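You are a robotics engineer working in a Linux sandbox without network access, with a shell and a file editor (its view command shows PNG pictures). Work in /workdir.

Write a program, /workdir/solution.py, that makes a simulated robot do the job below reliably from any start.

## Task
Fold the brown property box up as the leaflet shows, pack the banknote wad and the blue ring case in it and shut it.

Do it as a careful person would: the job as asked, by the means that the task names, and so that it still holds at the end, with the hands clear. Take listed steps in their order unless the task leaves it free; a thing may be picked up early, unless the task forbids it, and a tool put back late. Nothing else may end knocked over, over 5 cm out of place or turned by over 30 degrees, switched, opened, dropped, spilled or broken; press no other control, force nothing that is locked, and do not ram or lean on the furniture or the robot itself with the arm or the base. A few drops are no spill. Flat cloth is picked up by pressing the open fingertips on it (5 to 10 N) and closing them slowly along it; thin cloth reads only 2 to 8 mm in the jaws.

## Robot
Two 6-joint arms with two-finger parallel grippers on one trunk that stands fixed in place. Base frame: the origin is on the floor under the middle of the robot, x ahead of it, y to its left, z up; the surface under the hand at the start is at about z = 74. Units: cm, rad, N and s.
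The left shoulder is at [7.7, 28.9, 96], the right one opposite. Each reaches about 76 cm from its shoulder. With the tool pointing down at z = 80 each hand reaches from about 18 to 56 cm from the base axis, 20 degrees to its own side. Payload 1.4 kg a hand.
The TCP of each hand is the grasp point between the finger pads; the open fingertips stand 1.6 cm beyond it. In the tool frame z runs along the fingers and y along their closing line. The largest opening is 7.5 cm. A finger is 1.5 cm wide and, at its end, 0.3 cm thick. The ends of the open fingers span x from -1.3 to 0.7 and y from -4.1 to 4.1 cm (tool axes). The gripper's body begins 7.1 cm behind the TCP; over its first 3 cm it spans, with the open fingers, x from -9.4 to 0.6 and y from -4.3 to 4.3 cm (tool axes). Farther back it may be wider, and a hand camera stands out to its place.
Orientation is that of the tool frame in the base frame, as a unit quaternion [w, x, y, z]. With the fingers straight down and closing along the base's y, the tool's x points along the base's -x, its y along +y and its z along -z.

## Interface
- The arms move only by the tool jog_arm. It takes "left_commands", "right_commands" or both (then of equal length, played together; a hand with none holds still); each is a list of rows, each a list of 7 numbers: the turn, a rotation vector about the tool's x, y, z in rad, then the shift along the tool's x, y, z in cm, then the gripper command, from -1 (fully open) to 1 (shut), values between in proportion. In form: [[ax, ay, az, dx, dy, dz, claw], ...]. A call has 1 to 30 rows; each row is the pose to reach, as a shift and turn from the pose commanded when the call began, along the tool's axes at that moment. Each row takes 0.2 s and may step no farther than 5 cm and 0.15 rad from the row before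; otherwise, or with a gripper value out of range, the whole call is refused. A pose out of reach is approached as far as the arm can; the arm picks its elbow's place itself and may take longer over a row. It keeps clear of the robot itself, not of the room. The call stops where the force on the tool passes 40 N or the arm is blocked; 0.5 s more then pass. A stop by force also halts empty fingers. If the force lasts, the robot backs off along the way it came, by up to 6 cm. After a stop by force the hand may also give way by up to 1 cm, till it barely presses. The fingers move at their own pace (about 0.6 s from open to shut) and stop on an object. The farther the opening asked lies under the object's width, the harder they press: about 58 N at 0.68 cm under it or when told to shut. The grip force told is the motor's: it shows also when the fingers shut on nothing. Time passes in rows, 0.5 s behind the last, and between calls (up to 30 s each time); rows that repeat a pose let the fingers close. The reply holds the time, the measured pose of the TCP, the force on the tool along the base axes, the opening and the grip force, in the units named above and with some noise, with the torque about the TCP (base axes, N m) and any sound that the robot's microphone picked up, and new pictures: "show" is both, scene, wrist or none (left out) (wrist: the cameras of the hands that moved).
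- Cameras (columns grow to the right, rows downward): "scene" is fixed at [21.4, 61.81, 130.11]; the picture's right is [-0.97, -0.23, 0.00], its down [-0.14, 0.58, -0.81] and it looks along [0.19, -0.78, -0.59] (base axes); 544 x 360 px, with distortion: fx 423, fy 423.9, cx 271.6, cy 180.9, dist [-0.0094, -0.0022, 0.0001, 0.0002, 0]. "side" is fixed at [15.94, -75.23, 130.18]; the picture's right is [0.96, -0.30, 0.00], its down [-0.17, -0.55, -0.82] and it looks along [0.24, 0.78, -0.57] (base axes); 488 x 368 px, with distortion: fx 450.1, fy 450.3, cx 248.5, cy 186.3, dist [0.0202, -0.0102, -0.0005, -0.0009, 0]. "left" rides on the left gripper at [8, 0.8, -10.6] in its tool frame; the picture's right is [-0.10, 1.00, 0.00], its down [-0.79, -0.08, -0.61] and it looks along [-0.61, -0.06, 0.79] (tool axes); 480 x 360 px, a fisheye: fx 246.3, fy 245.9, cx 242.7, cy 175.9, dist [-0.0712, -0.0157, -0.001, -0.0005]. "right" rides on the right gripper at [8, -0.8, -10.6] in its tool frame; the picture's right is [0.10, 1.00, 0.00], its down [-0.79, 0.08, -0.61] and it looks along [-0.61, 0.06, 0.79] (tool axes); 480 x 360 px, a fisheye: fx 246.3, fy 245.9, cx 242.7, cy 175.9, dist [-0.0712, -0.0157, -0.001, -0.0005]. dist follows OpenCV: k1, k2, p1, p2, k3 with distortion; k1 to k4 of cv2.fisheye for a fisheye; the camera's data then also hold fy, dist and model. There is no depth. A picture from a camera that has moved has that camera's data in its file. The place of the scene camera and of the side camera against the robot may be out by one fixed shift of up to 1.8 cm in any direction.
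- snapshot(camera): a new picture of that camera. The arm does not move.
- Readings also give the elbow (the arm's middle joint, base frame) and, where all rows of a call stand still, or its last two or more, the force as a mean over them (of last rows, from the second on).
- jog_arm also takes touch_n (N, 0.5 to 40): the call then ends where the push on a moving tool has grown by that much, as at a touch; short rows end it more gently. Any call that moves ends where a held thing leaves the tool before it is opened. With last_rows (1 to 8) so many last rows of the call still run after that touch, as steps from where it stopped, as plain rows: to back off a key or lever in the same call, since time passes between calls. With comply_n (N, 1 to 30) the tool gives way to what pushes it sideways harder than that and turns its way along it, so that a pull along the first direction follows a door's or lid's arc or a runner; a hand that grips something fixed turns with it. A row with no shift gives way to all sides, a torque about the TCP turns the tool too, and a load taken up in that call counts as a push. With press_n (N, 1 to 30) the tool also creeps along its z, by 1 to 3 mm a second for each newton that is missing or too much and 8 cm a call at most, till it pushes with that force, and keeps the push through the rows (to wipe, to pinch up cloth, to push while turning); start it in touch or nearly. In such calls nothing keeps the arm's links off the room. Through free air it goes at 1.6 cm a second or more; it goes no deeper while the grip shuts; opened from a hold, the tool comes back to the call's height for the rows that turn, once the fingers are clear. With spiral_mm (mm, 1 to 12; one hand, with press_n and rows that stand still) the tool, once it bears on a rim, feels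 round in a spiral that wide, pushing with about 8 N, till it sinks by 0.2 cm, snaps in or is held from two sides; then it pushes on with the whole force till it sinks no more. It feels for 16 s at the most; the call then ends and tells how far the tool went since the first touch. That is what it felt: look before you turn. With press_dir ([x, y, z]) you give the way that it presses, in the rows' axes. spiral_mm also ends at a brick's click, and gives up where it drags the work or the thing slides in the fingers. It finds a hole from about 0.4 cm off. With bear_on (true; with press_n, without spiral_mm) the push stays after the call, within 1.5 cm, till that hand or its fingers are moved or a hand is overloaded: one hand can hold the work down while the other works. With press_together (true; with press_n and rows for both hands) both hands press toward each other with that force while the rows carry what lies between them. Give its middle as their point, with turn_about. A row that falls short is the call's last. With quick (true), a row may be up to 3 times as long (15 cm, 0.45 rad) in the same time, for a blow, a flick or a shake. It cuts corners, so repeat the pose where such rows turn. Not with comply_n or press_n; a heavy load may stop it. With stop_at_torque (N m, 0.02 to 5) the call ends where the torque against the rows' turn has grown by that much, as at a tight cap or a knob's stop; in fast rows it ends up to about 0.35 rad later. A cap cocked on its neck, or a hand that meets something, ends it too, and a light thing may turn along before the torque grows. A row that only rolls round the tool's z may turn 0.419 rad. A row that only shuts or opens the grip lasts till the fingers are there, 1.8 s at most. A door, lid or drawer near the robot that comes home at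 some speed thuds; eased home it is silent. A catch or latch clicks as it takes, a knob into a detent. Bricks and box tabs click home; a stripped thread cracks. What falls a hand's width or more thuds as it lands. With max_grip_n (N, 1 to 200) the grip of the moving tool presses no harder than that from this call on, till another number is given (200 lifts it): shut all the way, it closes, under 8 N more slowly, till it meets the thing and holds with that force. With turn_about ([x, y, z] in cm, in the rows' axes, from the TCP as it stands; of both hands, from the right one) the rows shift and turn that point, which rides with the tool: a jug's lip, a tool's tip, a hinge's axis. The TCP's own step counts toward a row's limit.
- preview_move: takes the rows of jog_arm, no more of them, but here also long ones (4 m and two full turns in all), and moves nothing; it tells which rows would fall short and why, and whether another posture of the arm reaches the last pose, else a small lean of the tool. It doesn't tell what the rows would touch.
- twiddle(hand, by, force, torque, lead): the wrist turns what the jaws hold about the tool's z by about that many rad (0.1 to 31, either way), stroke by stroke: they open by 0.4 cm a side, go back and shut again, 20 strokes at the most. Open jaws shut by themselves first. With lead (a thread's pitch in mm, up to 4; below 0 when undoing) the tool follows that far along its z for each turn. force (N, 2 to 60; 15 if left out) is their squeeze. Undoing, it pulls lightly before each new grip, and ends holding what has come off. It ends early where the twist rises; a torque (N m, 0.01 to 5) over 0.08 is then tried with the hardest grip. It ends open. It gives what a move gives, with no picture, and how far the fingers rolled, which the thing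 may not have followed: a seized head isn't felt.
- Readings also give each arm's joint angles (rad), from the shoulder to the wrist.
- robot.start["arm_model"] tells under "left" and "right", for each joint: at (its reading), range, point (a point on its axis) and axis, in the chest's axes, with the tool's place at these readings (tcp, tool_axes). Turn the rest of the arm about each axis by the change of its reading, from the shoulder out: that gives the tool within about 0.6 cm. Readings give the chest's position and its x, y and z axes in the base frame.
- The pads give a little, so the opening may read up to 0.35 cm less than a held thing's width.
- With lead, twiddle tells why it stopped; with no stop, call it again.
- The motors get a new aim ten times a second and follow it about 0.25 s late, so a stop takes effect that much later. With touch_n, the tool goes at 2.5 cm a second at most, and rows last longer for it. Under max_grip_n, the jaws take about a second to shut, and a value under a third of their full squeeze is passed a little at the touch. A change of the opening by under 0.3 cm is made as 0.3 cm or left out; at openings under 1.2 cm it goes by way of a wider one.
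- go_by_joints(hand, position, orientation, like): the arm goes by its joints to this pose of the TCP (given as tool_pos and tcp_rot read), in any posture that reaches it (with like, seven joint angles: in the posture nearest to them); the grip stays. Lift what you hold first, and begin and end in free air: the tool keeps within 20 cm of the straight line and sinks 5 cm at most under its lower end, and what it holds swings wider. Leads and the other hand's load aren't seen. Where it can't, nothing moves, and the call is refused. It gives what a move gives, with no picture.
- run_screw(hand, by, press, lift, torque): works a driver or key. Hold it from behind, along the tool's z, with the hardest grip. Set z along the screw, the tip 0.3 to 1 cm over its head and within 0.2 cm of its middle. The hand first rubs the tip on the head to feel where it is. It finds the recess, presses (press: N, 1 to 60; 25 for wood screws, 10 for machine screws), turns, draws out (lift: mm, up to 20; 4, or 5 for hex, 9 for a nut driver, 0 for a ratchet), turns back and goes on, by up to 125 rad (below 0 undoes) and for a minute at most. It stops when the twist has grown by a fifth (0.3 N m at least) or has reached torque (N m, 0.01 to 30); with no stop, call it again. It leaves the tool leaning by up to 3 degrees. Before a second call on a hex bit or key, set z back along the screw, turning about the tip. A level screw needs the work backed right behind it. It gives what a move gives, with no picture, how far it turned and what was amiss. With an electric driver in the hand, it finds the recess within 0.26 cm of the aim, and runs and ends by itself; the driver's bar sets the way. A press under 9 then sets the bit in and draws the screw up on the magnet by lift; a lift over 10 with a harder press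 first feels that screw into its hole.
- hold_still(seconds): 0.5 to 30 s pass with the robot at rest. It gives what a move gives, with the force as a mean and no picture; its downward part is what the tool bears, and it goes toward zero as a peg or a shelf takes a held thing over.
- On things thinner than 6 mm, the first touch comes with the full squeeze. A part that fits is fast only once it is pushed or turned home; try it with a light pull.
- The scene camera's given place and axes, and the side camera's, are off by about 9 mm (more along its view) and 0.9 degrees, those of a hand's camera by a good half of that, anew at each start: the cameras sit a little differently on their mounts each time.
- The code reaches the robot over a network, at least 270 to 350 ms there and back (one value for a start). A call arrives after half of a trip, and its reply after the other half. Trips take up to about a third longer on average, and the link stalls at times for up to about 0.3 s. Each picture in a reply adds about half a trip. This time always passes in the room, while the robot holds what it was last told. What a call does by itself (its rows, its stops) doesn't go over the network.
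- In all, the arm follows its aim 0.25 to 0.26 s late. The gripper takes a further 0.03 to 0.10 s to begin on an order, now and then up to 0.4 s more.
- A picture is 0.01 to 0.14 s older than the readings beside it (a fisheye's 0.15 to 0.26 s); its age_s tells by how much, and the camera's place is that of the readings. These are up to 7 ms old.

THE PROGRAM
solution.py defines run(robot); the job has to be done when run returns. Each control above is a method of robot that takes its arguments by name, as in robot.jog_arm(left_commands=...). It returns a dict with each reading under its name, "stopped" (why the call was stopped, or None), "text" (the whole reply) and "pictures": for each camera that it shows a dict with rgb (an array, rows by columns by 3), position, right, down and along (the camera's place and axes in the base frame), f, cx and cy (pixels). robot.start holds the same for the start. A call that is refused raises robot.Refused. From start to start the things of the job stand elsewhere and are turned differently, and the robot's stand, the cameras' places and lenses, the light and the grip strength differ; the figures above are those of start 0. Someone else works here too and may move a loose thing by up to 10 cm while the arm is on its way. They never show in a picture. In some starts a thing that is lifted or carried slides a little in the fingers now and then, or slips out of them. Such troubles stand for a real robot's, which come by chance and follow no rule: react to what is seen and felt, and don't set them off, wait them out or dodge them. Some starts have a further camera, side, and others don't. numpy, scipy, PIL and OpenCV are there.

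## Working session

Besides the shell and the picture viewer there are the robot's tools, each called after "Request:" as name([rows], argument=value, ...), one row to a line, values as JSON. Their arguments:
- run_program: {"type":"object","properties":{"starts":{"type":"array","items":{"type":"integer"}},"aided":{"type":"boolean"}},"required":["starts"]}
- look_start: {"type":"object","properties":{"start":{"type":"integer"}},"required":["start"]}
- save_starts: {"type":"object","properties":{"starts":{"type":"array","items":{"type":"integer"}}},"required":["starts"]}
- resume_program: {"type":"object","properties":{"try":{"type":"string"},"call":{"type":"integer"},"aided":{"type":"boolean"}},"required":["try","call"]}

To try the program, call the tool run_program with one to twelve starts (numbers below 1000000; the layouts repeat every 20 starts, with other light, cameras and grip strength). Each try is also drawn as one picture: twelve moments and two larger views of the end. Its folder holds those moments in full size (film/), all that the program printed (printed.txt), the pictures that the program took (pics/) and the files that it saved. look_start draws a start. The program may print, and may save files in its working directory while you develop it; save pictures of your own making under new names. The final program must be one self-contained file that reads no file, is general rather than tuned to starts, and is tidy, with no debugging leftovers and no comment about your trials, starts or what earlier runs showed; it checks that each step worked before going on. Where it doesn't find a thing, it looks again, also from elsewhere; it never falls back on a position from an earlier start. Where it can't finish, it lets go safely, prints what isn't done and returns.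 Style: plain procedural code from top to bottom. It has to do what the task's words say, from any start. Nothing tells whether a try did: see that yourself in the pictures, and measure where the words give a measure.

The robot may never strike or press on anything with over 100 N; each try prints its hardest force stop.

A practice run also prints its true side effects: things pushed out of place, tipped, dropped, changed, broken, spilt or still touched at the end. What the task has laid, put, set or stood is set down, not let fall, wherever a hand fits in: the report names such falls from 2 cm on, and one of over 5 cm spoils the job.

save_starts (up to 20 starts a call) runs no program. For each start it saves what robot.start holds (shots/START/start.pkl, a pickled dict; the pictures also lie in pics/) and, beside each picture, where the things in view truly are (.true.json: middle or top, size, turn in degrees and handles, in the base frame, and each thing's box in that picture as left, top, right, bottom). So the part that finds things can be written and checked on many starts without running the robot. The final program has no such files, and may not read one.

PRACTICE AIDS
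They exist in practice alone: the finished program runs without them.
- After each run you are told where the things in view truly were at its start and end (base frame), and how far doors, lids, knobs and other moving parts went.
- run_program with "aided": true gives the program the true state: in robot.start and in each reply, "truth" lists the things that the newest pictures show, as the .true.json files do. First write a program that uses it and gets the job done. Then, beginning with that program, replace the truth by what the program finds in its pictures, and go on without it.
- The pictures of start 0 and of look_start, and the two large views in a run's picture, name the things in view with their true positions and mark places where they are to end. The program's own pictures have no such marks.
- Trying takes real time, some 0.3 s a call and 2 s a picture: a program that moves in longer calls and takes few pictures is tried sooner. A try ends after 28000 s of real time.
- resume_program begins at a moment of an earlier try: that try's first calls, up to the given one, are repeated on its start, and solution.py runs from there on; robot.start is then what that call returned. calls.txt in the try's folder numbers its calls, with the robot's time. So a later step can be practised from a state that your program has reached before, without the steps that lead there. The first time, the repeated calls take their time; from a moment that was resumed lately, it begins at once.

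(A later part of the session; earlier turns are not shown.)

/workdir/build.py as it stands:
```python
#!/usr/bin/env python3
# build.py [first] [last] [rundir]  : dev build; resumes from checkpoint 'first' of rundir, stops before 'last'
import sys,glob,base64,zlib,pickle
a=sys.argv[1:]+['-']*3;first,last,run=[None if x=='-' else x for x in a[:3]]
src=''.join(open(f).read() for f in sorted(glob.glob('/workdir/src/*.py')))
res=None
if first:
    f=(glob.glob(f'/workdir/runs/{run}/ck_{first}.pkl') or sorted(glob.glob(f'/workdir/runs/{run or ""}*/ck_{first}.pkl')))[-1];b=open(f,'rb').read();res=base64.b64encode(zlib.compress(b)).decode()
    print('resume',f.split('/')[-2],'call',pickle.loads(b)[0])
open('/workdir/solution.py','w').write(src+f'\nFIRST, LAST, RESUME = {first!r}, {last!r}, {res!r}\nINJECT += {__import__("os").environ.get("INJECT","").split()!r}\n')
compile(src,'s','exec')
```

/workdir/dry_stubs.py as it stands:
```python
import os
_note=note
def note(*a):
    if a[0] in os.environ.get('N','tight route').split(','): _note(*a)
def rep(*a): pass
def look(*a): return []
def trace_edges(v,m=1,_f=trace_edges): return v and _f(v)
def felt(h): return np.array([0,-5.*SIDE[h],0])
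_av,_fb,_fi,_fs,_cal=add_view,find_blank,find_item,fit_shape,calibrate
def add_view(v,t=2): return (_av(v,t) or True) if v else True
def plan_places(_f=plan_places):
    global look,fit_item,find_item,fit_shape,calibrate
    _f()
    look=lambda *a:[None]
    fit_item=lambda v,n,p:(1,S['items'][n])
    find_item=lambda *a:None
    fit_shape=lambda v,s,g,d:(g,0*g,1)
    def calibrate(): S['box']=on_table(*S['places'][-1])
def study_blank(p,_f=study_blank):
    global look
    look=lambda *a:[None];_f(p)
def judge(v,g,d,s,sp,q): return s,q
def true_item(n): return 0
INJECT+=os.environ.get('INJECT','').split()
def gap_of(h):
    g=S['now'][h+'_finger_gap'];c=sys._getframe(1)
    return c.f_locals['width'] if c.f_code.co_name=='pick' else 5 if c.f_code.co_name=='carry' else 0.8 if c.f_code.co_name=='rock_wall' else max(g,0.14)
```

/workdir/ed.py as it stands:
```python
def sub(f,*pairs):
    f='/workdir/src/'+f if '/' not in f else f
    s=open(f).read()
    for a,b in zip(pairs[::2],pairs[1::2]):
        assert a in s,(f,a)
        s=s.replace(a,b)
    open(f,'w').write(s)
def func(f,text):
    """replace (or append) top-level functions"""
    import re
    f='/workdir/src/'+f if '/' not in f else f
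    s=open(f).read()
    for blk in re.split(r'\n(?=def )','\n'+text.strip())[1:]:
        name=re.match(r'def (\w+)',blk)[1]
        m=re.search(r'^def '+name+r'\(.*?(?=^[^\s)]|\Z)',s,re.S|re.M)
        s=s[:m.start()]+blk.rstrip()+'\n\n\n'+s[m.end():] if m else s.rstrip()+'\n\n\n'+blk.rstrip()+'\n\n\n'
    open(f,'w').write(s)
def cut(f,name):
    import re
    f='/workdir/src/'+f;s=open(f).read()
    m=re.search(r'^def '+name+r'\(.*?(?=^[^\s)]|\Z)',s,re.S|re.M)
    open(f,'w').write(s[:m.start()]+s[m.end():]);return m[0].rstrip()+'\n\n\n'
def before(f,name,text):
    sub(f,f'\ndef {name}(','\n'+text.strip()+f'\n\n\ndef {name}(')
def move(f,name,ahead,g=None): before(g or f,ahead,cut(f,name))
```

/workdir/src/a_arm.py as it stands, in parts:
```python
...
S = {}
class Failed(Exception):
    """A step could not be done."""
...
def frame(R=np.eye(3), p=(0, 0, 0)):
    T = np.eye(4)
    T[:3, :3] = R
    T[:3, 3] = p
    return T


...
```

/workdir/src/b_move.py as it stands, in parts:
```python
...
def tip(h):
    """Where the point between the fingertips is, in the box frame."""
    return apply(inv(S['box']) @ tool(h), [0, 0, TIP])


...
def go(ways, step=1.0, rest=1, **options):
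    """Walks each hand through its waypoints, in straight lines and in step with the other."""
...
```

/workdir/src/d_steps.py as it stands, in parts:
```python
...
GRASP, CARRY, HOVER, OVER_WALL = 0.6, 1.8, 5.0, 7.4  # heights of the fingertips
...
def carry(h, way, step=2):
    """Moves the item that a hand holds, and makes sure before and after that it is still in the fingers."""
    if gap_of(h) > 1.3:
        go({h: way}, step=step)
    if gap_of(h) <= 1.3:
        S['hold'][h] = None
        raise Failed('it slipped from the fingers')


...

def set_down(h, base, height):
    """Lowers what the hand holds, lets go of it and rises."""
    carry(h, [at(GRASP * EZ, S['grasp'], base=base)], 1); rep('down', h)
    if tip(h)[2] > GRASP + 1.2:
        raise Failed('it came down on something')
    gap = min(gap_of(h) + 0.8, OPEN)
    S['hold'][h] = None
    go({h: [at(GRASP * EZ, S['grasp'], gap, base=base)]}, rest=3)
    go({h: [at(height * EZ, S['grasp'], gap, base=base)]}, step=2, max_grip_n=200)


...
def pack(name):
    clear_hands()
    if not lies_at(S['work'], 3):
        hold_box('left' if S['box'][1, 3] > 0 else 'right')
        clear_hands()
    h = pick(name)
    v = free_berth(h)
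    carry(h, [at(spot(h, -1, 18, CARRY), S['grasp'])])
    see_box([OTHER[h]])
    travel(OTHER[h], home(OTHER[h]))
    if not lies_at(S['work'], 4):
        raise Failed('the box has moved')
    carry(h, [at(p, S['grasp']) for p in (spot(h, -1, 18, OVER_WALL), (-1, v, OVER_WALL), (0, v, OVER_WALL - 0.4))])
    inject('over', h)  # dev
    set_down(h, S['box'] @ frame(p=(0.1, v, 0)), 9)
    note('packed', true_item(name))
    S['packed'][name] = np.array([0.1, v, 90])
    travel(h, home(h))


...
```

View /workdir/runs/080_start1015/film.png

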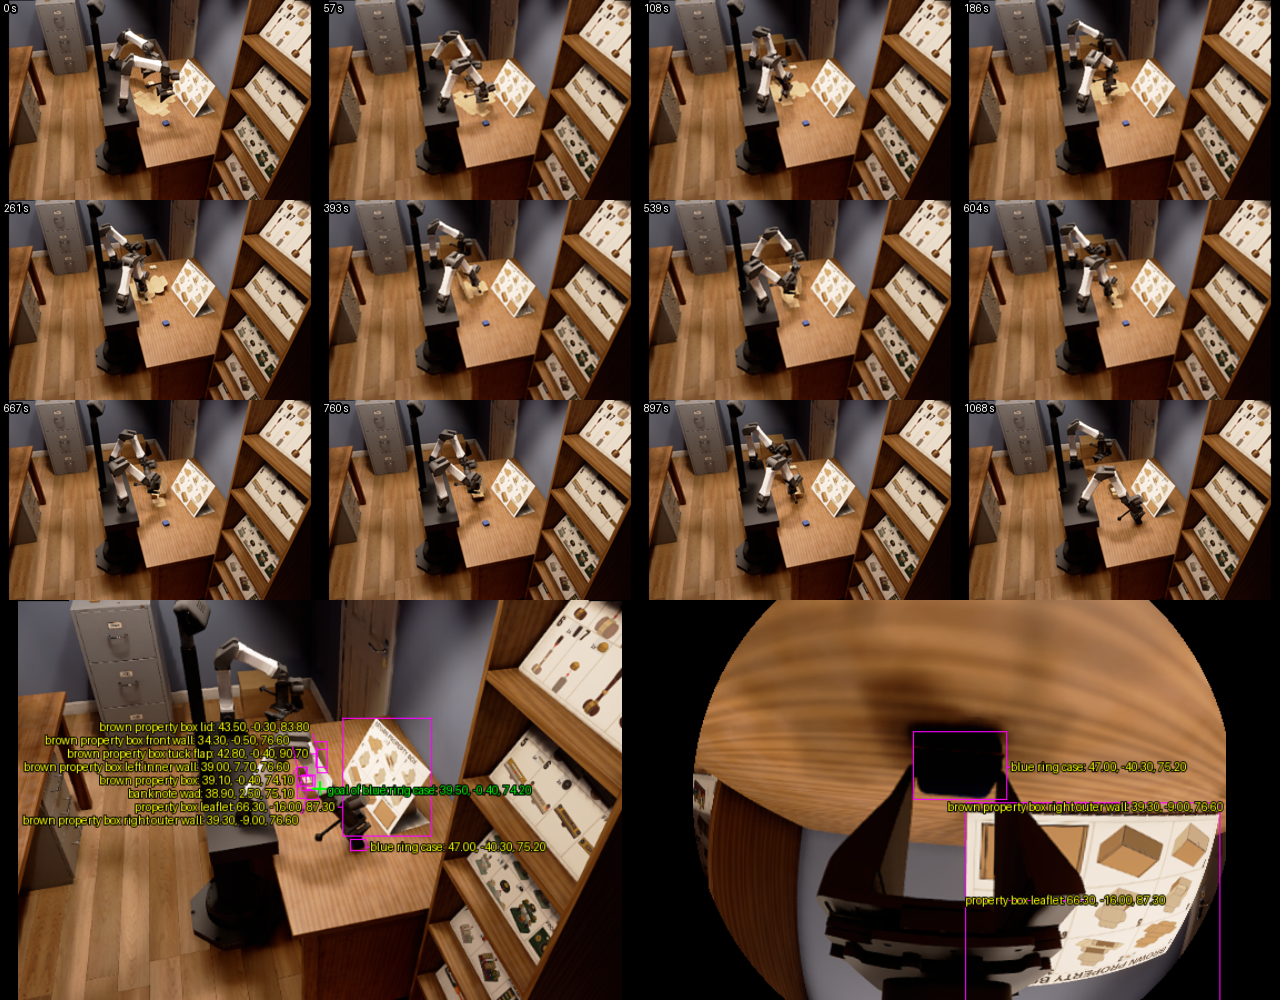

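```bash
cd /workdir; ls runs/080_start1015 runs/080_start1015/film; ls runs/080_start1015/pics | tail -20; tail -75 runs/080_start1015/calls.txt | cut -c1-200
```

```text
runs/080_start1015:
calls.txt
film
film.png
pics
printed.txt
solution.py

runs/080_start1015/film:
00_0s.png
01_57s.png
02_108s.png
03_186s.png
04_261s.png
05_393s.png
06_539s.png
07_604s.png
08_667s.png
09_760s.png
10_897s.png
11_1068s.png
480_left.json
480_left.png
487_scene.json
487_scene.png
488_right.json
488_right.png
489_left.json
489_left.png
490_side.json
490_side.png
500_right.json
500_right.png
507_scene.json
507_scene.png
508_right.json
508_right.png
509_left.json
509_left.png
510_side.json
510_side.png
416 909.5 s jog_arm
417 913.0 s jog_arm
418 914.4 s jog_arm
419 916.0 s jog_arm
420 917.6 s jog_arm
421 919.3 s jog_arm
422 921.2 s jog_arm
423 922.6 s jog_arm
424 923.9 s jog_arm
425 925.3 s jog_arm
426 928.2 s jog_arm
427 931.1 s jog_arm
428 932.9 s jog_arm
429 935.1 s jog_arm
430 940.2 s jog_arm
431 943.1 s jog_arm
432 943.4 s snapshot
433 943.9 s snapshot
434 944.4 s snapshot
435 944.9 s snapshot
436 949.1 s jog_arm
437 953.8 s jog_arm
438 956.9 s jog_arm
439 960.7 s jog_arm
440 961.0 s snapshot
441 962.8 s jog_arm
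442 964.8 s jog_arm
443 968.9 s jog_arm
444 971.0 s jog_arm
445 975.4 s jog_arm
446 980.5 s jog_arm
447 980.8 s snapshot
448 981.2 s snapshot
449 981.7 s snapshot
450 982.2 s snapshot
451 987.6 s jog_arm
452 991.5 s jog_arm
453 994.1 s jog_arm
454 996.1 s jog_arm
455 998.1 s jog_arm
456 1002.3 s jog_arm
457 1003.4 s jog_arm
458 1004.4 s jog_arm
459 1008.5 s jog_arm
460 1008.8 s snapshot
461 1010.9 s jog_arm
462 1013.0 s jog_arm
463 1017.5 s jog_arm
464 1018.9 s jog_arm
465 1022.2 s jog_arm
466 1027.2 s jog_arm
467 1027.6 s snapshot
468 1028.0 s snapshot
469 1028.5 s snapshot
470 1029.0 s snapshot
471 1034.4 s jog_arm
472 1037.8 s jog_arm
473 1040.2 s jog_arm
474 1044.3 s jog_arm
475 1047.8 s jog_arm
476 1049.2 s jog_arm
477 1050.5 s jog_arm
478 1051.9 s jog_arm
479 1053.1 s jog_arm
480 1054.6 s jog_arm
481 1055.8 s jog_arm
482 1057.2 s jog_arm
483 1058.5 s jog_arm
484 1059.9 s jog_arm
485 1061.3 s jog_arm
486 1062.8 s jog_arm
487 1064.0 s jog_arm
488 1065.5 s jog_arm
489 1066.7 s jog_arm
490 1068.1 s jog_arm
```

```bash
cd /workdir && cat > _e.py <<'EOF'
from ed import *
sub('d_steps.py','''def set_down(h, base, height):
    """Lowers what the hand holds, lets go of it and rises."""''','''def set_down(h, base, height, slack=np.inf):
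    """Lowers what the hand holds, and unless it is stopped more than the slack too high, lets go of it and rises."""''',
'''    if tip(h)[2] > GRASP + 1.2:
        raise Failed('it came down on something')''','''    if tip(h)[2] > GRASP + slack:
        raise Failed('it has slid in the fingers or come down on something')''',
"set_down(h, S['box'] @ frame(p=(0.1, v, 0)), 9)","set_down(h, S['box'] @ frame(p=(0.1, v, 0)), 9, 1.2)",
"""        go({h: way}, step=step)
    if gap_of(h) <= 1.3:""","""        go({h: way}, step=step); note('carry', tip(h), gap_of(h), true_item(S['hold'][h]))
    if gap_of(h) <= 1.3:""")
EOF
python3 _e.py; export OMP_NUM_THREADS=1 OPENBLAS_NUM_THREADS=1; ./final.py old/solution_081.py; ./build.py >/dev/null; ./dry.py 47,55 2>&1 | tail -12 | cut -c1-200; cat sum.sh; grep -n "def true_item" -A3 dry_stubs.py
```

```text
unused [] twice set()
block_shape undefined set() unused {'angles'}
lines 2023 long []
room*10,arm,slab,table,hand,box,things
== 47 moves,rows [311, 2866]
The box is folded, packed and shut.
== 55 moves,rows [303, 2853]
The box is folded, packed and shut.
#!/bin/bash
# sum.sh [runprefix]: troubles of all tries of the last run
D=$(ls -d /workdir/runs/$1* | tail -1)
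for d in ${D%_start*}_start*; do echo "## ${d##*/} pry $(grep -h '\] pry' $d/out.txt | sed 's/.*\] pry \[[^]]*\] \([0-9.]*\).*/\1/' | tr '\n' ' ') seat $(grep -ho 'seated [-0-9]*' $d/out.txt | cut -c8- | tr '\n' ' ') looks $(grep -c '\] see' $d/out.txt) minq $(grep -ho 'see q[0-9.]*' $d/out.txt | sort | head -1 | cut -c6-)"
grep -h -E 'Trying|Not done|is folded|WRONG|MOVED|tight|>>|Error| < |study failed' $d/out.txt | grep -v "'heard: click'\]" | cut -c1-200; done
23:def true_item(n): return 0
24-INJECT+=os.environ.get('INJECT','').split()
25-def gap_of(h):
26-    g=S['now'][h+'_finger_gap'];c=sys._getframe(1)
```

View /workdir/runs/080_start1012/film.png

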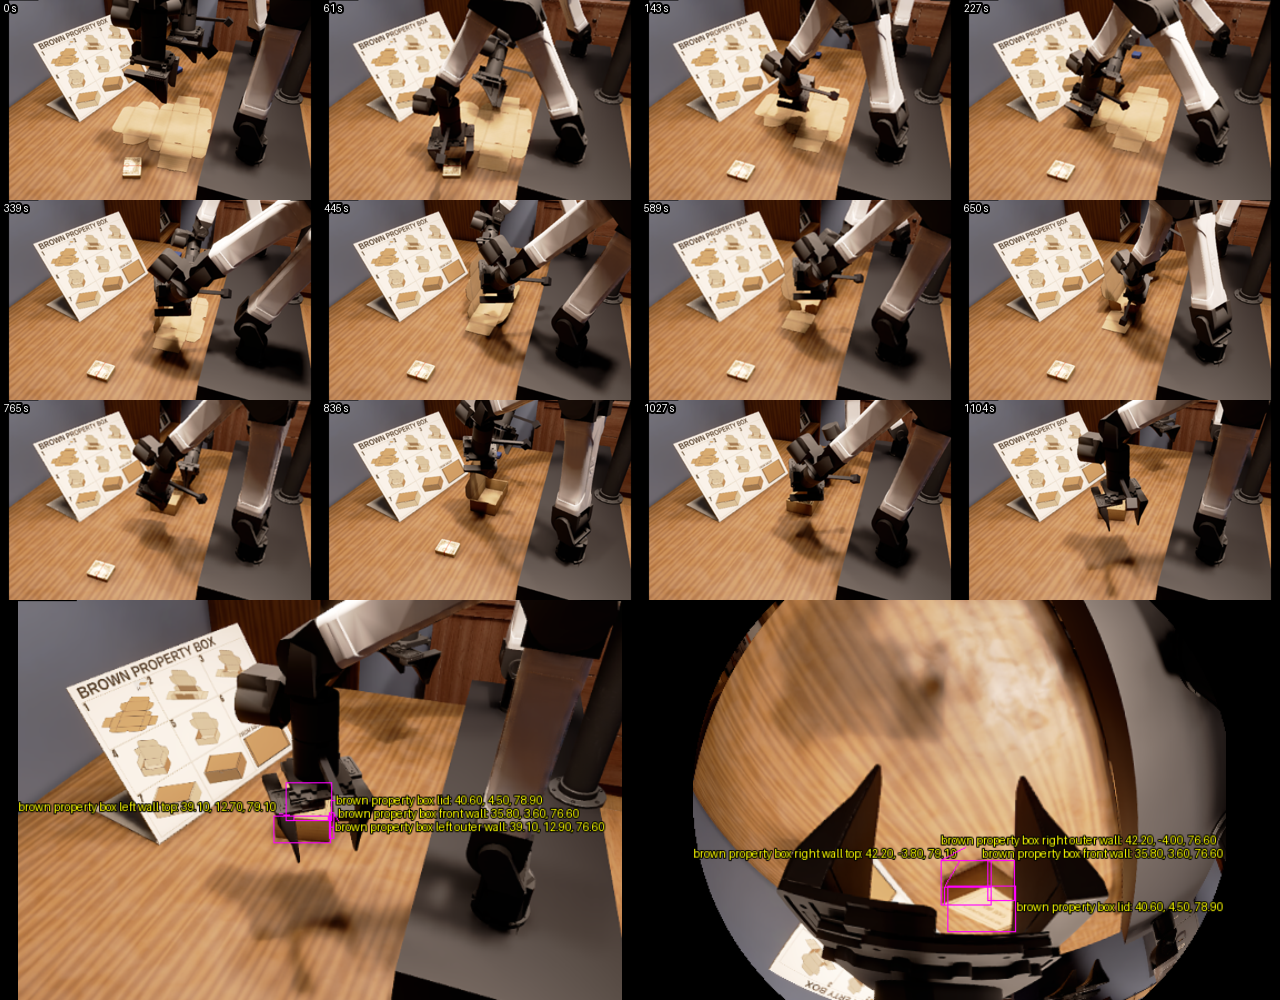

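Request:
run_program(starts=[1015,1006,415,435,405,403,412,400,416,409,413,419], aided=true)

```text
start 1015: the program ran to its end; ended at 1040 s after 485 calls; force stops 2, the hardest at 40 N; side effects: none; picture: runs/081_start1015/film.png
truly, at the start (base frame, cm): brown property box middle [31.6, -12.9, 74.1], turned -61.0 degrees; banknote wad middle [37.9, 12.3, 74.9], turned 8.0 degrees; brown property box inside top [31.9, -12.7, 74.2], turned -61.0 degrees; blue ring case middle [36.9, -39.9, 75.2], turned 98.0 degrees; brown property box left wall top middle [25.0, -0.8, 74.1], turned to -0.0 degrees (shut 90.0, open 0.0); brown property box left outer wall middle [26.3, -3.2, 74.1], turned to -0.0 degrees (shut 90.0, open 0.0); brown property box left inner wall middle [23.7, 1.6, 74.1], turned to -0.0 degrees (shut 90.0, open 0.0); brown property box left back ear middle [32.9, -0.3, 74.1], turned to 0.0 degrees (shut 90.0, open 0.0); brown property box left front ear middle [20.3, -7.2, 74.1], turned to -0.0 degrees (shut 90.0, open 0.0); brown property box left lid wing middle [39.9, 2.5, 74.1], turned to 0.0 degrees (shut 90.0, open 0.0); brown property box back wall middle [38.1, -9.4, 74.1], turned to -0.0 degrees (shut 90.0, open 0.0); brown property box right front ear middle [30.3, -25.5, 74.1], turned to -0.0 degrees (shut 90.0, open 0.0); brown property box right inner wall middle [39.5, -27.4, 74.1], turned to -0.0 degrees (shut 90.0, open 0.0); brown property box front wall middle [25.2, -16.4, 74.1], turned to 0.0 degrees (shut 90.0, open 0.0); brown property box right wall top middle [38.2, -25.1, 74.1], turned to -0.0 degrees (shut 90.0, open 0.0); brown property box lid middle [44.4, -5.9, 74.1], turned to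 -0.0 degrees (shut 90.0, open 0.0)
truly, at the end (base frame, cm): brown property box left wall top middle [39.6, 12.1, 79.1], turned to 92.9 degrees (shut 90.0, open 0.0); brown property box left outer wall middle [39.5, 12.3, 76.6], turned to 89.5 degrees (shut 90.0, open 0.0); brown property box left lid wing middle [39.7, 11.0, 77.1], turned to 103.3 degrees (shut 90.0, open 0.0); brown property box lid middle [41.4, 3.9, 78.9], turned to 91.2 degrees (shut 90.0, open 0.0); brown property box front wall middle [36.7, 2.8, 76.6], turned to 89.2 degrees (shut 90.0, open 0.0); brown property box tuck flap middle [36.9, 2.8, 76.5], turned to 88.3 degrees (shut 90.0, open 0.0); brown property box right wall top middle [43.3, -4.3, 79.1], turned to 90.3 degrees (shut 90.0, open 0.0); brown property box right outer wall middle [43.3, -4.5, 76.6], turned to 89.5 degrees (shut 90.0, open 0.0); brown property box back wall middle [46.1, 5.0, 76.6], turned to 91.3 degrees (shut 90.0, open 0.0); brown property box right inner wall middle [43.2, -4.0, 76.7], turned to 88.9 degrees (shut 90.0, open 0.0); property box leaflet middle [66.3, -16.0, 87.3], turned -81.0 degrees
truly, parts that move: brown property box left wall top turns from 90 (shut) to 0 (open) degrees: -0 at the start, -0 to 103.3 on the way, 92.9 at the end; brown property box left outer wall turns from 90 (shut) to 0 (open) degrees: -0 at the start, -0 to 90.6 on the way, 89.5 at the end; brown property box left inner wall turns from 90 (shut) to 0 (open) degrees: -0 at the start, -0 to 109 on the way, 86.3 at the end; brown property box left back ear turns from 90 (shut) to 0 (open) degrees: 0 at the start, -22.3 to 172 on the way, 89.4 at the end; brown property box left front ear turns from 90 (shut) to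 0 (open) degrees: -0 at the start, -0 to 169.3 on the way, 89.4 at the end; brown property box left lid wing turns from 90 (shut) to 0 (open) degrees: 0 at the start, -26 to 172 on the way, 103.3 at the end; brown property box back wall turns from 90 (shut) to 0 (open) degrees: -0 at the start, -0 to 151 on the way, 91.3 at the end; brown property box right front ear turns from 90 (shut) to 0 (open) degrees: -0 at the start, -0 to 172 on the way, 89.4 at the end

start 1006: the program ran to its end; ended at 1031 s after 474 calls; force stops 0; side effects: none; picture: runs/081_start1006/film.png
truly, at the start (base frame, cm): brown property box middle [31.5, -1.3, 74.1], turned -116.0 degrees; banknote wad middle [45.6, 31.2, 74.9], turned -92.0 degrees; brown property box inside top [31.8, -1.5, 74.2], turned -116.0 degrees; blue ring case middle [44.6, -25.9, 75.2], turned 112.0 degrees; brown property box right outer wall middle [26.6, -11.3, 74.1], turned to -0.0 degrees (shut 90.0, open 0.0); brown property box right front ear middle [20.4, -7.5, 74.1], turned to -0.0 degrees (shut 90.0, open 0.0); brown property box right wall top middle [25.4, -13.7, 74.1], turned to -0.0 degrees (shut 90.0, open 0.0); brown property box right inner wall middle [24.2, -16.1, 74.1], turned to -0.0 degrees (shut 90.0, open 0.0); brown property box right back ear middle [33.3, -13.8, 74.1], turned to 0.0 degrees (shut 90.0, open 0.0); brown property box front wall middle [24.9, 1.9, 74.1], turned to 0.0 degrees (shut 90.0, open 0.0); brown property box back wall middle [38.1, -4.6, 74.1], turned to -0.0 degrees (shut 90.0, open 0.0); brown property box right lid wing middle [40.5, -16.4, 74.1], turned to 0.0 degrees (shut 90.0, open 0.0); brown property box lid middle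 [44.6, -7.7, 74.1], turned to -0.0 degrees (shut 90.0, open 0.0); brown property box left outer wall middle [36.4, 8.6, 74.1], turned to -0.0 degrees (shut 90.0, open 0.0); brown property box left front ear middle [29.6, 11.2, 74.1], turned to -0.0 degrees (shut 90.0, open 0.0); brown property box left back ear middle [42.5, 4.9, 74.1], turned to 0.0 degrees (shut 90.0, open 0.0)
truly, at the end (base frame, cm): brown property box left wall top middle [39.5, 12.6, 79.1], turned to 92.5 degrees (shut 90.0, open 0.0); brown property box left outer wall middle [39.4, 12.8, 76.6], turned to 89.5 degrees (shut 90.0, open 0.0); brown property box left inner wall middle [39.5, 12.3, 76.6], turned to 86.6 degrees (shut 90.0, open 0.0); brown property box left lid wing middle [39.7, 11.6, 77.1], turned to 103.3 degrees (shut 90.0, open 0.0); brown property box lid middle [41.4, 4.4, 78.9], turned to 91.3 degrees (shut 90.0, open 0.0); brown property box front wall middle [36.6, 3.3, 76.6], turned to 89.3 degrees (shut 90.0, open 0.0); brown property box tuck flap middle [36.8, 3.4, 76.5], turned to 88.2 degrees (shut 90.0, open 0.0); brown property box right wall top middle [43.2, -3.7, 79.1], turned to 88.7 degrees (shut 90.0, open 0.0); brown property box right outer wall middle [43.3, -4.0, 76.6], turned to 89.5 degrees (shut 90.0, open 0.0); brown property box right inner wall middle [43.2, -3.5, 76.7], turned to 90.4 degrees (shut 90.0, open 0.0); brown property box back wall middle [46.0, 5.5, 76.6], turned to 91.2 degrees (shut 90.0, open 0.0); brown property box right lid wing middle [42.9, -2.7, 77.1], turned to 103.3 degrees (shut 90.0, open 0.0)
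truly, parts that move: brown property box right outer wall turns from 90 (shut) to 0 (open) degrees: -0 at the start, -0.1 to 90.6 on the way, 89.5 at the end; brown property box right front ear turns from 90 (shut) to 0 (open) degrees: -0 at the start, -0 to 168.3 on the way, 89.4 at the end; brown property box right wall top turns from 90 (shut) to 0 (open) degrees: -0 at the start, -0.3 to 91 on the way, 88.7 at the end; brown property box right inner wall turns from 90 (shut) to 0 (open) degrees: -0 at the start, -0 to 110.7 on the way, 90.4 at the end; brown property box right back ear turns from 90 (shut) to 0 (open) degrees: 0 at the start, -21.4 to 167.9 on the way, 89.4 at the end; brown property box front wall turns from 90 (shut) to 0 (open) degrees: 0 at the start, 0 to 89.5 on the way, 89.3 at the end; brown property box back wall turns from 90 (shut) to 0 (open) degrees: -0 at the start, -0 to 150.8 on the way, 91.2 at the end; brown property box right lid wing turns from 90 (shut) to 0 (open) degrees: 0 at the start, -0.2 to 172 on the way, 103.3 at the end

start 415: the program ran to its end; ended at 1033 s after 460 calls; force stops 0; side effects: none; picture: runs/081_start415/film.png
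truly, at the start (base frame, cm): brown property box middle [31.6, -12.9, 74.1], turned -61.0 degrees; banknote wad middle [37.9, 12.3, 74.9], turned 8.0 degrees; brown property box inside top [31.9, -12.7, 74.2], turned -61.0 degrees; blue ring case middle [36.9, -39.9, 75.2], turned 98.0 degrees; brown property box right front ear middle [30.3, -25.5, 74.1], turned to -0.0 degrees (shut 90.0, open 0.0); brown property box right outer wall middle [36.9, -22.7, 74.1], turned to -0.0 degrees (shut 90.0, open 0.0); brown property box right wall top middle [38.2, -25.1, 74.1], turned to -0.0 degrees (shut 90.0, open 0.0); brown property box right inner wall middle [39.5, -27.4, 74.1], turned to -0.0 degrees (shut 90.0, open 0.0); brown property box front wall middle [25.2, -16.4, 74.1], turned to 0.0 degrees (shut 90.0, open 0.0); brown property box left wall top middle [25.0, -0.8, 74.1], turned to -0.0 degrees (shut 90.0, open 0.0); brown property box left outer wall middle [26.3, -3.2, 74.1], turned to -0.0 degrees (shut 90.0, open 0.0); brown property box left inner wall middle [23.7, 1.6, 74.1], turned to -0.0 degrees (shut 90.0, open 0.0); brown property box left back ear middle [32.9, -0.3, 74.1], turned to 0.0 degrees (shut 90.0, open 0.0); brown property box right back ear middle [42.9, -18.6, 74.1], turned to 0.0 degrees (shut 90.0, open 0.0); brown property box left front ear middle [20.3, -7.2, 74.1], turned to -0.0 degrees (shut 90.0, open 0.0); brown property box left lid wing middle [39.9, 2.5, 74.1], turned to 0.0 degrees (shut 90.0, open 0.0)
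truly, at the end (base frame, cm): brown property box left wall top middle [39.2, 12.7, 79.1], turned to 95.2 degrees (shut 90.0, open 0.0); brown property box left outer wall middle [39.2, 12.9, 76.6], turned to 89.5 degrees (shut 90.0, open 0.0); brown property box left inner wall middle [39.3, 12.4, 76.6], turned to 84.0 degrees (shut 90.0, open 0.0); brown property box left lid wing middle [39.4, 11.7, 77.1], turned to 103.3 degrees (shut 90.0, open 0.0); brown property box lid middle [41.1, 4.6, 78.9], turned to 91.1 degrees (shut 90.0, open 0.0); brown property box front wall middle [36.4, 3.5, 76.6], turned to 89.1 degrees (shut 90.0, open 0.0); brown property box tuck flap middle [36.6, 3.5, 76.5], turned to 88.3 degrees (shut 90.0, open 0.0); brown property box right wall top middle [43.0, -3.6, 79.1], turned to 90.6 degrees (shut 90.0, open 0.0); brown property box right outer wall middle [43.1, -3.8, 76.6], turned to 89.5 degrees (shut 90.0, open 0.0); brown property box right inner wall middle [43.0, -3.3, 76.7], turned to 88.5 degrees (shut 90.0, open 0.0); property box leaflet middle [66.3, -16.0, 87.3], turned -81.0 degrees
truly, parts that move: brown property box right front ear turns from 90 (shut) to 0 (open) degrees: -0 at the start, -0 to 168.8 on the way, 89.4 at the end; brown property box right outer wall turns from 90 (shut) to 0 (open) degrees: -0 at the start, -0.1 to 90.6 on the way, 89.5 at the end; brown property box right wall top turns from 90 (shut) to 0 (open) degrees: -0 at the start, -0.3 to 92.8 on the way, 90.6 at the end; brown property box right inner wall turns from 90 (shut) to 0 (open) degrees: -0 at the start, -0 to 113.7 on the way, 88.5 at the end; brown property box front wall turns from 90 (shut) to 0 (open) degrees: 0 at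 the start, 0 to 89.5 on the way, 89.1 at the end; brown property box left wall top turns from 90 (shut) to 0 (open) degrees: -0 at the start, -0 to 103.4 on the way, 95.2 at the end; brown property box left outer wall turns from 90 (shut) to 0 (open) degrees: -0 at the start, -0 to 90.5 on the way, 89.5 at the end; brown property box left inner wall turns from 90 (shut) to 0 (open) degrees: -0 at the start, -0 to 108.6 on the way, 84 at the end

start 435: the program ran to its end; ended at 1049 s after 492 calls; force stops 0; side effects: none; picture: runs/081_start435/film.png
truly, at the start (base frame, cm): brown property box middle [31.6, -12.9, 74.1], turned -61.0 degrees; banknote wad middle [37.9, 12.3, 74.9], turned 8.0 degrees; brown property box inside top [31.9, -12.7, 74.2], turned -61.0 degrees; blue ring case middle [36.9, -39.9, 75.2], turned 98.0 degrees; brown property box right front ear middle [30.3, -25.5, 74.1], turned to -0.0 degrees (shut 90.0, open 0.0); brown property box right outer wall middle [36.9, -22.7, 74.1], turned to -0.0 degrees (shut 90.0, open 0.0); brown property box right wall top middle [38.2, -25.1, 74.1], turned to -0.0 degrees (shut 90.0, open 0.0); brown property box right inner wall middle [39.5, -27.4, 74.1], turned to -0.0 degrees (shut 90.0, open 0.0); brown property box front wall middle [25.2, -16.4, 74.1], turned to 0.0 degrees (shut 90.0, open 0.0); brown property box right back ear middle [42.9, -18.6, 74.1], turned to 0.0 degrees (shut 90.0, open 0.0); brown property box back wall middle [38.1, -9.4, 74.1], turned to -0.0 degrees (shut 90.0, open 0.0); brown property box left front ear middle [20.3, -7.2, 74.1], turned to -0.0 degrees (shut 90.0, open 0.0); brown property box left outer wall middle [26.3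, -3.2, 74.1], turned to -0.0 degrees (shut 90.0, open 0.0); brown property box right lid wing middle [49.1, -14.3, 74.1], turned to 0.0 degrees (shut 90.0, open 0.0); brown property box lid middle [44.4, -5.9, 74.1], turned to -0.0 degrees (shut 90.0, open 0.0); brown property box left wall top middle [25.0, -0.8, 74.1], turned to -0.0 degrees (shut 90.0, open 0.0)
truly, at the end (base frame, cm): brown property box middle [41.8, 3.8, 74.1], turned -77.0 degrees; brown property box left wall top middle [40.0, 12.0, 79.1], turned to 89.3 degrees (shut 90.0, open 0.0); brown property box left outer wall middle [39.9, 12.2, 76.6], turned to 89.5 degrees (shut 90.0, open 0.0); brown property box left lid wing middle [40.1, 11.0, 77.1], turned to 103.3 degrees (shut 90.0, open 0.0); brown property box lid middle [41.8, 3.8, 78.9], turned to 91.2 degrees (shut 90.0, open 0.0); brown property box front wall middle [37.0, 2.8, 76.6], turned to 89.1 degrees (shut 90.0, open 0.0); brown property box right wall top middle [43.6, -4.3, 79.1], turned to 93.1 degrees (shut 90.0, open 0.0); brown property box right outer wall middle [43.7, -4.5, 76.6], turned to 89.5 degrees (shut 90.0, open 0.0); brown property box back wall middle [46.5, 4.9, 76.6], turned to 91.3 degrees (shut 90.0, open 0.0); brown property box right inner wall middle [43.6, -4.0, 76.6], turned to 86.1 degrees (shut 90.0, open 0.0); property box leaflet middle [66.3, -16.0, 87.3], turned -81.0 degrees
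truly, parts that move: brown property box right front ear turns from 90 (shut) to 0 (open) degrees: -0 at the start, -0 to 169.4 on the way, 89.4 at the end; brown property box right outer wall turns from 90 (shut) to 0 (open) degrees: -0 at the start, -0.1 to 90.6 on the way, 89.5 at the end; brown property box right wall top turns from 90 (shut) to 0 (open) degrees: -0 at the start, -0.3 to 95.2 on the way, 93.1 at the end; brown property box right inner wall turns from 90 (shut) to 0 (open) degrees: -0 at the start, -0 to 109.1 on the way, 86.1 at the end; brown property box front wall turns from 90 (shut) to 0 (open) degrees: 0 at the start, 0 to 89.5 on the way, 89.1 at the end; brown property box right back ear turns from 90 (shut) to 0 (open) degrees: 0 at the start, -24 to 170.1 on the way, 89.4 at the end; brown property box back wall turns from 90 (shut) to 0 (open) degrees: -0 at the start, -0 to 151.8 on the way, 91.3 at the end; brown property box left front ear turns from 90 (shut) to 0 (open) degrees: -0 at the start, -0 to 170.9 on the way, 89.4 at the end

start 405: the program ran to its end; ended at 1024 s after 477 calls; force stops 0; side effects: none; picture: runs/081_start405/film.png
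truly, at the start (base frame, cm): brown property box middle [26.4, 2.1, 74.1], turned -51.0 degrees; banknote wad middle [33.9, 26.9, 74.9], turned 117.0 degrees; brown property box inside top [26.7, 2.3, 74.2], turned -51.0 degrees; blue ring case middle [41.0, -33.2, 75.2], turned 86.0 degrees; brown property box left lid wing middle [31.8, 18.8, 74.1], turned to 0.0 degrees (shut 90.0, open 0.0); brown property box lid middle [37.8, 11.3, 74.1], turned to -0.0 degrees (shut 90.0, open 0.0); brown property box tuck flap middle [43.1, 15.6, 74.1], turned to -0.0 degrees (shut 90.0, open 0.0); brown property box left back ear middle [25.4, 14.7, 74.1], turned to 0.0 degrees (shut 90.0, open 0.0); brown property box back wall middle [32.1, 6.7, 74.1], turned to -0.0 degrees (shut 90.0, open 0.0); brown property box right front ear middle [27.4, -10.5, 74.1], turned to -0.0 degrees (shut 90.0, open 0.0); brown property box right inner wall middle [36.8, -10.7, 74.1], turned to -0.0 degrees (shut 90.0, open 0.0); brown property box right wall top middle [35.2, -8.6, 74.1], turned to -0.0 degrees (shut 90.0, open 0.0); brown property box right lid wing middle [43.9, 3.9, 74.1], turned to 0.0 degrees (shut 90.0, open 0.0); brown property box right outer wall middle [33.4, -6.5, 74.1], turned to -0.0 degrees (shut 90.0, open 0.0); brown property box left outer wall middle [19.4, 10.7, 74.1], turned to -0.0 degrees (shut 90.0, open 0.0); brown property box left wall top middle [17.7, 12.8, 74.1], turned to -0.0 degrees (shut 90.0, open 0.0)
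truly, at the end (base frame, cm): brown property box middle [41.9, 4.3, 74.1], turned -77.0 degrees; brown property box inside top [42.3, 4.4, 74.2], turned -77.0 degrees; brown property box left wall top middle [39.9, 12.5, 79.1], turned to 93.4 degrees (shut 90.0, open 0.0); brown property box left outer wall middle [39.9, 12.7, 76.6], turned to 89.5 degrees (shut 90.0, open 0.0); brown property box left inner wall middle [40.0, 12.2, 76.6], turned to 85.8 degrees (shut 90.0, open 0.0); brown property box left lid wing middle [40.1, 11.4, 77.1], turned to 103.3 degrees (shut 90.0, open 0.0); brown property box lid middle [41.9, 4.3, 78.9], turned to 91.3 degrees (shut 90.0, open 0.0); brown property box front wall middle [37.1, 3.2, 76.6], turned to 89.3 degrees (shut 90.0, open 0.0); brown property box tuck flap middle [37.3, 3.2, 76.5], turned to 88.2 degrees (shut 90.0, open 0.0); brown property box right wall top middle [43.8, -3.8, 79.1], turned to 93.8 degrees (shut 90.0, open 0.0); brown property box right outer wall middle [43.9, -4.0, 76.6], turned to 89.5 degrees (shut 90.0, open 0.0); brown property box back wall middle [46.5, 5.4, 76.6], turned to 91.2 degrees (shut 90.0, open 0.0); brown property box right inner wall middle [43.7, -3.5, 76.6], turned to 85.4 degrees (shut 90.0, open 0.0); property box leaflet middle [64.9, -5.0, 87.3], turned -103.0 degrees
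truly, parts that move: brown property box left lid wing turns from 90 (shut) to 0 (open) degrees: 0 at the start, -26.3 to 172 on the way, 103.3 at the end; brown property box lid turns from 90 (shut) to 0 (open) degrees: -0 at the start, -1.8 to 91.3 on the way, 91.3 at the end; brown property box tuck flap turns from 90 (shut) to 0 (open) degrees: -0 at the start, -0 to 115.1 on the way, 88.2 at the end; brown property box left back ear turns from 90 (shut) to 0 (open) degrees: 0 at the start, -24.2 to 167.1 on the way, 89.4 at the end; brown property box back wall turns from 90 (shut) to 0 (open) degrees: -0 at the start, -0 to 151.9 on the way, 91.2 at the end; brown property box right front ear turns from 90 (shut) to 0 (open) degrees: -0 at the start, -0 to 170.8 on the way, 89.4 at the end; brown property box right inner wall turns from 90 (shut) to 0 (open) degrees: -0 at the start, -0 to 109 on the way, 85.4 at the end; brown property box right wall top turns from 90 (shut) to 0 (open) degrees: -0 at the start, -0.3 to 95.8 on the way, 93.8 at the end

start 403: the program ran to its end; ended at 1002 s after 461 calls; force stops 0; side effects: none; picture: runs/081_start403/film.png
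truly, at the start (base frame, cm): brown property box middle [27.3, -19.1, 74.1], turned -101.0 degrees; banknote wad middle [36.7, 18.0, 74.9], turned 76.0 degrees; brown property box inside top [27.7, -19.1, 74.2], turned -101.0 degrees; blue ring case middle [39.6, -41.8, 75.2], turned 79.0 degrees; brown property box right back ear middle [32.3, -30.7, 74.1], turned to 0.0 degrees (shut 90.0, open 0.0); brown property box left inner wall middle [30.6, -2.9, 74.1], turned to -0.0 degrees (shut 90.0, open 0.0); brown property box left wall top middle [30.1, -5.5, 74.1], turned to -0.0 degrees (shut 90.0, open 0.0); brown property box left outer wall middle [29.5, -8.2, 74.1], turned to -0.0 degrees (shut 90.0, open 0.0); brown property box left front ear middle [22.3, -7.4, 74.1], turned to -0.0 degrees (shut 90.0, open 0.0); brown property box right outer wall middle [25.2, -29.9, 74.1], turned to -0.0 degrees (shut 90.0, open 0.0); brown property box right wall top middle [24.6, -32.6, 74.1], turned to -0.0 degrees (shut 90.0, open 0.0); brown property box right inner wall middle [24.1, -35.2, 74.1], turned to -0.0 degrees (shut 90.0, open 0.0); brown property box right lid wing middle [39.9, -31.4, 74.1], turned to 0.0 degrees (shut 90.0, open 0.0); brown property box left back ear middle [36.4, -10.3, 74.1], turned to 0.0 degrees (shut 90.0, open 0.0); brown property box back wall middle [34.6, -20.5, 74.1], turned to -0.0 degrees (shut 90.0, open 0.0); brown property box right front ear middle [18.2, -27.9, 74.1], turned to -0.0 degrees (shut 90.0, open 0.0)
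truly, at the end (base frame, cm): brown property box left wall top middle [40.0, 12.3, 79.1], turned to 89.9 degrees (shut 90.0, open 0.0); brown property box left outer wall middle [40.0, 12.5, 76.6], turned to 89.5 degrees (shut 90.0, open 0.0); brown property box left lid wing middle [40.2, 11.2, 77.1], turned to 103.3 degrees (shut 90.0, open 0.0); brown property box lid middle [41.8, 4.1, 78.9], turned to 91.2 degrees (shut 90.0, open 0.0); brown property box front wall middle [37.0, 3.1, 76.6], turned to 89.2 degrees (shut 90.0, open 0.0); brown property box tuck flap middle [37.2, 3.1, 76.5], turned to 88.2 degrees (shut 90.0, open 0.0); brown property box right wall top middle [43.5, -4.1, 79.1], turned to 93.7 degrees (shut 90.0, open 0.0); brown property box right outer wall middle [43.6, -4.3, 76.6], turned to 89.5 degrees (shut 90.0, open 0.0); brown property box right inner wall middle [43.4, -3.8, 76.6], turned to 85.5 degrees (shut 90.0, open 0.0); brown property box back wall middle [46.5, 5.1, 76.6], turned to 91.3 degrees (shut 90.0, open 0.0); property box leaflet middle [65.5, -8.6, 87.3], turned -98.0 degrees
truly, parts that move: brown property box right back ear turns from 90 (shut) to 0 (open) degrees: 0 at the start, -23.5 to 169.3 on the way, 89.4 at the end; brown property box left inner wall turns from 90 (shut) to 0 (open) degrees: -0 at the start, -0 to 115.9 on the way, 89.2 at the end; brown property box left wall top turns from 90 (shut) to 0 (open) degrees: -0 at the start, -0 to 103.4 on the way, 89.9 at the end; brown property box left outer wall turns from 90 (shut) to 0 (open) degrees: -0 at the start, -0 to 90.6 on the way, 89.5 at the end; brown property box left front ear turns from 90 (shut) to 0 (open) degrees: -0 at the start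, -0 to 171.8 on the way, 89.4 at the end; brown property box right outer wall turns from 90 (shut) to 0 (open) degrees: -0 at the start, -0 to 90.6 on the way, 89.5 at the end; brown property box right wall top turns from 90 (shut) to 0 (open) degrees: -0 at the start, -0.3 to 95.4 on the way, 93.7 at the end; brown property box right inner wall turns from 90 (shut) to 0 (open) degrees: -0 at the start, -0 to 113.9 on the way, 85.5 at the end

start 412: the program ran to its end; ended at 1046 s after 488 calls; force stops 0; side effects: none; picture: runs/081_start412/film.png
truly, at the start (base frame, cm): brown property box middle [27.4, 13.1, 74.1], turned -84.0 degrees; banknote wad middle [36.2, 35.5, 74.9], turned 19.0 degrees; brown property box inside top [27.8, 13.2, 74.2], turned -84.0 degrees; blue ring case middle [40.3, -24.3, 75.2], turned 68.0 degrees; brown property box left inner wall middle [25.7, 29.5, 74.1], turned to -0.0 degrees (shut 90.0, open 0.0); brown property box left wall top middle [25.9, 26.9, 74.1], turned to -0.0 degrees (shut 90.0, open 0.0); brown property box left back ear middle [33.5, 24.2, 74.1], turned to 0.0 degrees (shut 90.0, open 0.0); brown property box left outer wall middle [26.2, 24.1, 74.1], turned to -0.0 degrees (shut 90.0, open 0.0); brown property box left lid wing middle [41.0, 24.2, 74.1], turned to 0.0 degrees (shut 90.0, open 0.0); brown property box left front ear middle [19.2, 22.7, 74.1], turned to -0.0 degrees (shut 90.0, open 0.0); brown property box back wall middle [34.7, 13.9, 74.1], turned to -0.0 degrees (shut 90.0, open 0.0); brown property box lid middle [41.9, 14.7, 74.1], turned to -0.0 degrees (shut 90.0, open 0.0); brown property box front wall middle [20.2, 12.3, 74.1], turned to 0.0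 degrees (shut 90.0, open 0.0); brown property box tuck flap middle [48.8, 15.4, 74.1], turned to -0.0 degrees (shut 90.0, open 0.0); brown property box right back ear middle [35.7, 3.5, 74.1], turned to 0.0 degrees (shut 90.0, open 0.0); brown property box right outer wall middle [28.6, 2.1, 74.1], turned to -0.0 degrees (shut 90.0, open 0.0)
truly, at the end (base frame, cm): brown property box middle [40.6, 4.0, 74.1], turned -79.0 degrees; brown property box left wall top middle [39.1, 12.3, 79.1], turned to 94.1 degrees (shut 90.0, open 0.0); brown property box left outer wall middle [39.0, 12.5, 76.6], turned to 89.5 degrees (shut 90.0, open 0.0); brown property box left inner wall middle [39.1, 12.0, 76.6], turned to 85.0 degrees (shut 90.0, open 0.0); brown property box left lid wing middle [39.2, 11.2, 77.1], turned to 103.3 degrees (shut 90.0, open 0.0); brown property box lid middle [40.6, 4.0, 78.9], turned to 91.3 degrees (shut 90.0, open 0.0); brown property box front wall middle [35.8, 3.1, 76.6], turned to 89.3 degrees (shut 90.0, open 0.0); brown property box tuck flap middle [36.0, 3.1, 76.5], turned to 88.2 degrees (shut 90.0, open 0.0); brown property box right wall top middle [42.2, -4.2, 79.1], turned to 90.7 degrees (shut 90.0, open 0.0); brown property box right outer wall middle [42.2, -4.4, 76.6], turned to 89.5 degrees (shut 90.0, open 0.0); brown property box right inner wall middle [42.1, -3.9, 76.7], turned to 88.5 degrees (shut 90.0, open 0.0); brown property box back wall middle [45.3, 4.9, 76.6], turned to 91.2 degrees (shut 90.0, open 0.0)
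truly, parts that move: brown property box left inner wall turns from 90 (shut) to 0 (open) degrees: -0 at the start, -0 to 108.3 on the way, 85 at the end; brown property box left wall top turns from 90 (shut) to 0 (open) degrees: -0 at the start, -0 to 103.3 on the way, 94.1 at the end; brown property box left back ear turns from 90 (shut) to 0 (open) degrees: 0 at the start, -23.3 to 167.3 on the way, 89.5 at the end; brown property box left outer wall turns from 90 (shut) to 0 (open) degrees: -0 at the start, -0 to 90.5 on the way, 89.5 at the end; brown property box left lid wing turns from 90 (shut) to 0 (open) degrees: 0 at the start, -26.7 to 172 on the way, 103.3 at the end; brown property box left front ear turns from 90 (shut) to 0 (open) degrees: -0 at the start, -0 to 168.6 on the way, 89.4 at the end; brown property box back wall turns from 90 (shut) to 0 (open) degrees: -0 at the start, -0 to 151.8 on the way, 91.2 at the end; brown property box lid turns from 90 (shut) to 0 (open) degrees: -0 at the start, -4.3 to 91.3 on the way, 91.3 at the end

start 400: the program ran to its end; ended at 1108 s after 496 calls; force stops 1, the hardest at 40 N; side effects: none; picture: runs/081_start400/film.png
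truly, at the start (base frame, cm): brown property box middle [30.4, -4.3, 74.1], turned -96.0 degrees; banknote wad middle [39.2, 22.2, 74.9], turned 134.0 degrees; brown property box inside top [30.8, -4.4, 74.2], turned -96.0 degrees; blue ring case middle [37.3, -38.3, 75.2], turned 83.0 degrees; brown property box left front ear middle [24.4, 6.8, 74.1], turned to -0.0 degrees (shut 90.0, open 0.0); brown property box left outer wall middle [31.6, 6.7, 74.1], turned to -0.0 degrees (shut 90.0, open 0.0); brown property box left wall top middle [31.9, 9.4, 74.1], turned to -0.0 degrees (shut 90.0, open 0.0); brown property box front wall middle [23.1, -3.5, 74.1], turned to 0.0 degrees (shut 90.0, open 0.0); brown property box left inner wall middle [32.2, 12.0, 74.1], turned to -0.0 degrees (shut 90.0, open 0.0); brown property box right inner wall middle [28.5, -20.7, 74.1], turned to -0.0 degrees (shut 90.0, open 0.0); brown property box right wall top middle [28.8, -18.1, 74.1], turned to -0.0 degrees (shut 90.0, open 0.0); brown property box left back ear middle [38.7, 5.2, 74.1], turned to 0.0 degrees (shut 90.0, open 0.0); brown property box right outer wall middle [29.1, -15.4, 74.1], turned to -0.0 degrees (shut 90.0, open 0.0); brown property box right back ear middle [36.3, -15.5, 74.1], turned to 0.0 degrees (shut 90.0, open 0.0); brown property box back wall middle [37.7, -5.2, 74.1], turned to -0.0 degrees (shut 90.0, open 0.0); brown property box right front ear middle [22.1, -13.9, 74.1], turned to -0.0 degrees (shut 90.0, open 0.0)
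truly, at the end (base frame, cm): brown property box left wall top middle [38.2, 11.7, 79.1], turned to 91.3 degrees (shut 90.0, open 0.0); brown property box left outer wall middle [38.2, 11.9, 76.6], turned to 89.5 degrees (shut 90.0, open 0.0); brown property box left lid wing middle [38.5, 10.7, 77.1], turned to 103.3 degrees (shut 90.0, open 0.0); brown property box lid middle [40.4, 3.6, 78.9], turned to 91.4 degrees (shut 90.0, open 0.0); brown property box front wall middle [35.6, 2.4, 76.6], turned to 89.3 degrees (shut 90.0, open 0.0); brown property box tuck flap middle [35.8, 2.4, 76.5], turned to 88.1 degrees (shut 90.0, open 0.0); brown property box right wall top middle [42.4, -4.5, 79.1], turned to 88.3 degrees (shut 90.0, open 0.0); brown property box right outer wall middle [42.5, -4.7, 76.6], turned to 89.5 degrees (shut 90.0, open 0.0); brown property box right inner wall middle [42.4, -4.2, 76.7], turned to 90.9 degrees (shut 90.0, open 0.0); property box leaflet middle [67.1, -8.8, 87.3], turned -96.0 degrees
truly, parts that move: brown property box left front ear turns from 90 (shut) to 0 (open) degrees: -0 at the start, -0 to 169.6 on the way, 89.4 at the end; brown property box left outer wall turns from 90 (shut) to 0 (open) degrees: -0 at the start, -0 to 90.6 on the way, 89.5 at the end; brown property box left wall top turns from 90 (shut) to 0 (open) degrees: -0 at the start, -0 to 103.2 on the way, 91.3 at the end; brown property box front wall turns from 90 (shut) to 0 (open) degrees: 0 at the start, 0 to 89.5 on the way, 89.3 at the end; brown property box left inner wall turns from 90 (shut) to 0 (open) degrees: -0 at the start, -0 to 108.8 on the way, 87.9 at the end; brown property box right inner wall turns from 90 (shut) to 0 (open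) degrees: -0 at the start, -0 to 109 on the way, 90.9 at the end; brown property box right wall top turns from 90 (shut) to 0 (open) degrees: -0 at the start, -0.2 to 93.5 on the way, 88.3 at the end; brown property box left back ear turns from 90 (shut) to 0 (open) degrees: 0 at the start, -24 to 169.4 on the way, 89.5 at the end

start 416: the program ran to its end; ended at 1010 s after 466 calls; force stops 1, the hardest at 40 N; side effects: none; picture: runs/081_start416/film.png
truly, at the start (base frame, cm): brown property box middle [49.6, -8.9, 74.1], turned -58.0 degrees; banknote wad middle [58.0, 23.6, 74.9], turned 155.0 degrees; brown property box inside top [50.0, -8.7, 74.2], turned -58.0 degrees; blue ring case middle [58.9, -32.4, 75.2], turned 85.0 degrees
truly, at the end (base frame, cm): brown property box left wall top middle [39.6, 12.0, 79.1], turned to 90.6 degrees (shut 90.0, open 0.0); brown property box left outer wall middle [39.6, 12.2, 76.6], turned to 89.5 degrees (shut 90.0, open 0.0); brown property box left inner wall middle [39.7, 11.7, 76.7], turned to 88.6 degrees (shut 90.0, open 0.0); brown property box left lid wing middle [39.8, 11.0, 77.1], turned to 103.3 degrees (shut 90.0, open 0.0); brown property box lid middle [41.5, 3.8, 78.9], turned to 91.4 degrees (shut 90.0, open 0.0); brown property box front wall middle [36.7, 2.8, 76.6], turned to 89.4 degrees (shut 90.0, open 0.0); brown property box tuck flap middle [36.9, 2.8, 76.5], turned to 88.0 degrees (shut 90.0, open 0.0); brown property box right wall top middle [43.3, -4.3, 79.1], turned to 89.4 degrees (shut 90.0, open 0.0); brown property box right outer wall middle [43.4, -4.6, 76.6], turned to 89.5 degrees (shut 90.0, open 0.0); brown property box right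 inner wall middle [43.3, -4.1, 76.7], turned to 89.7 degrees (shut 90.0, open 0.0)
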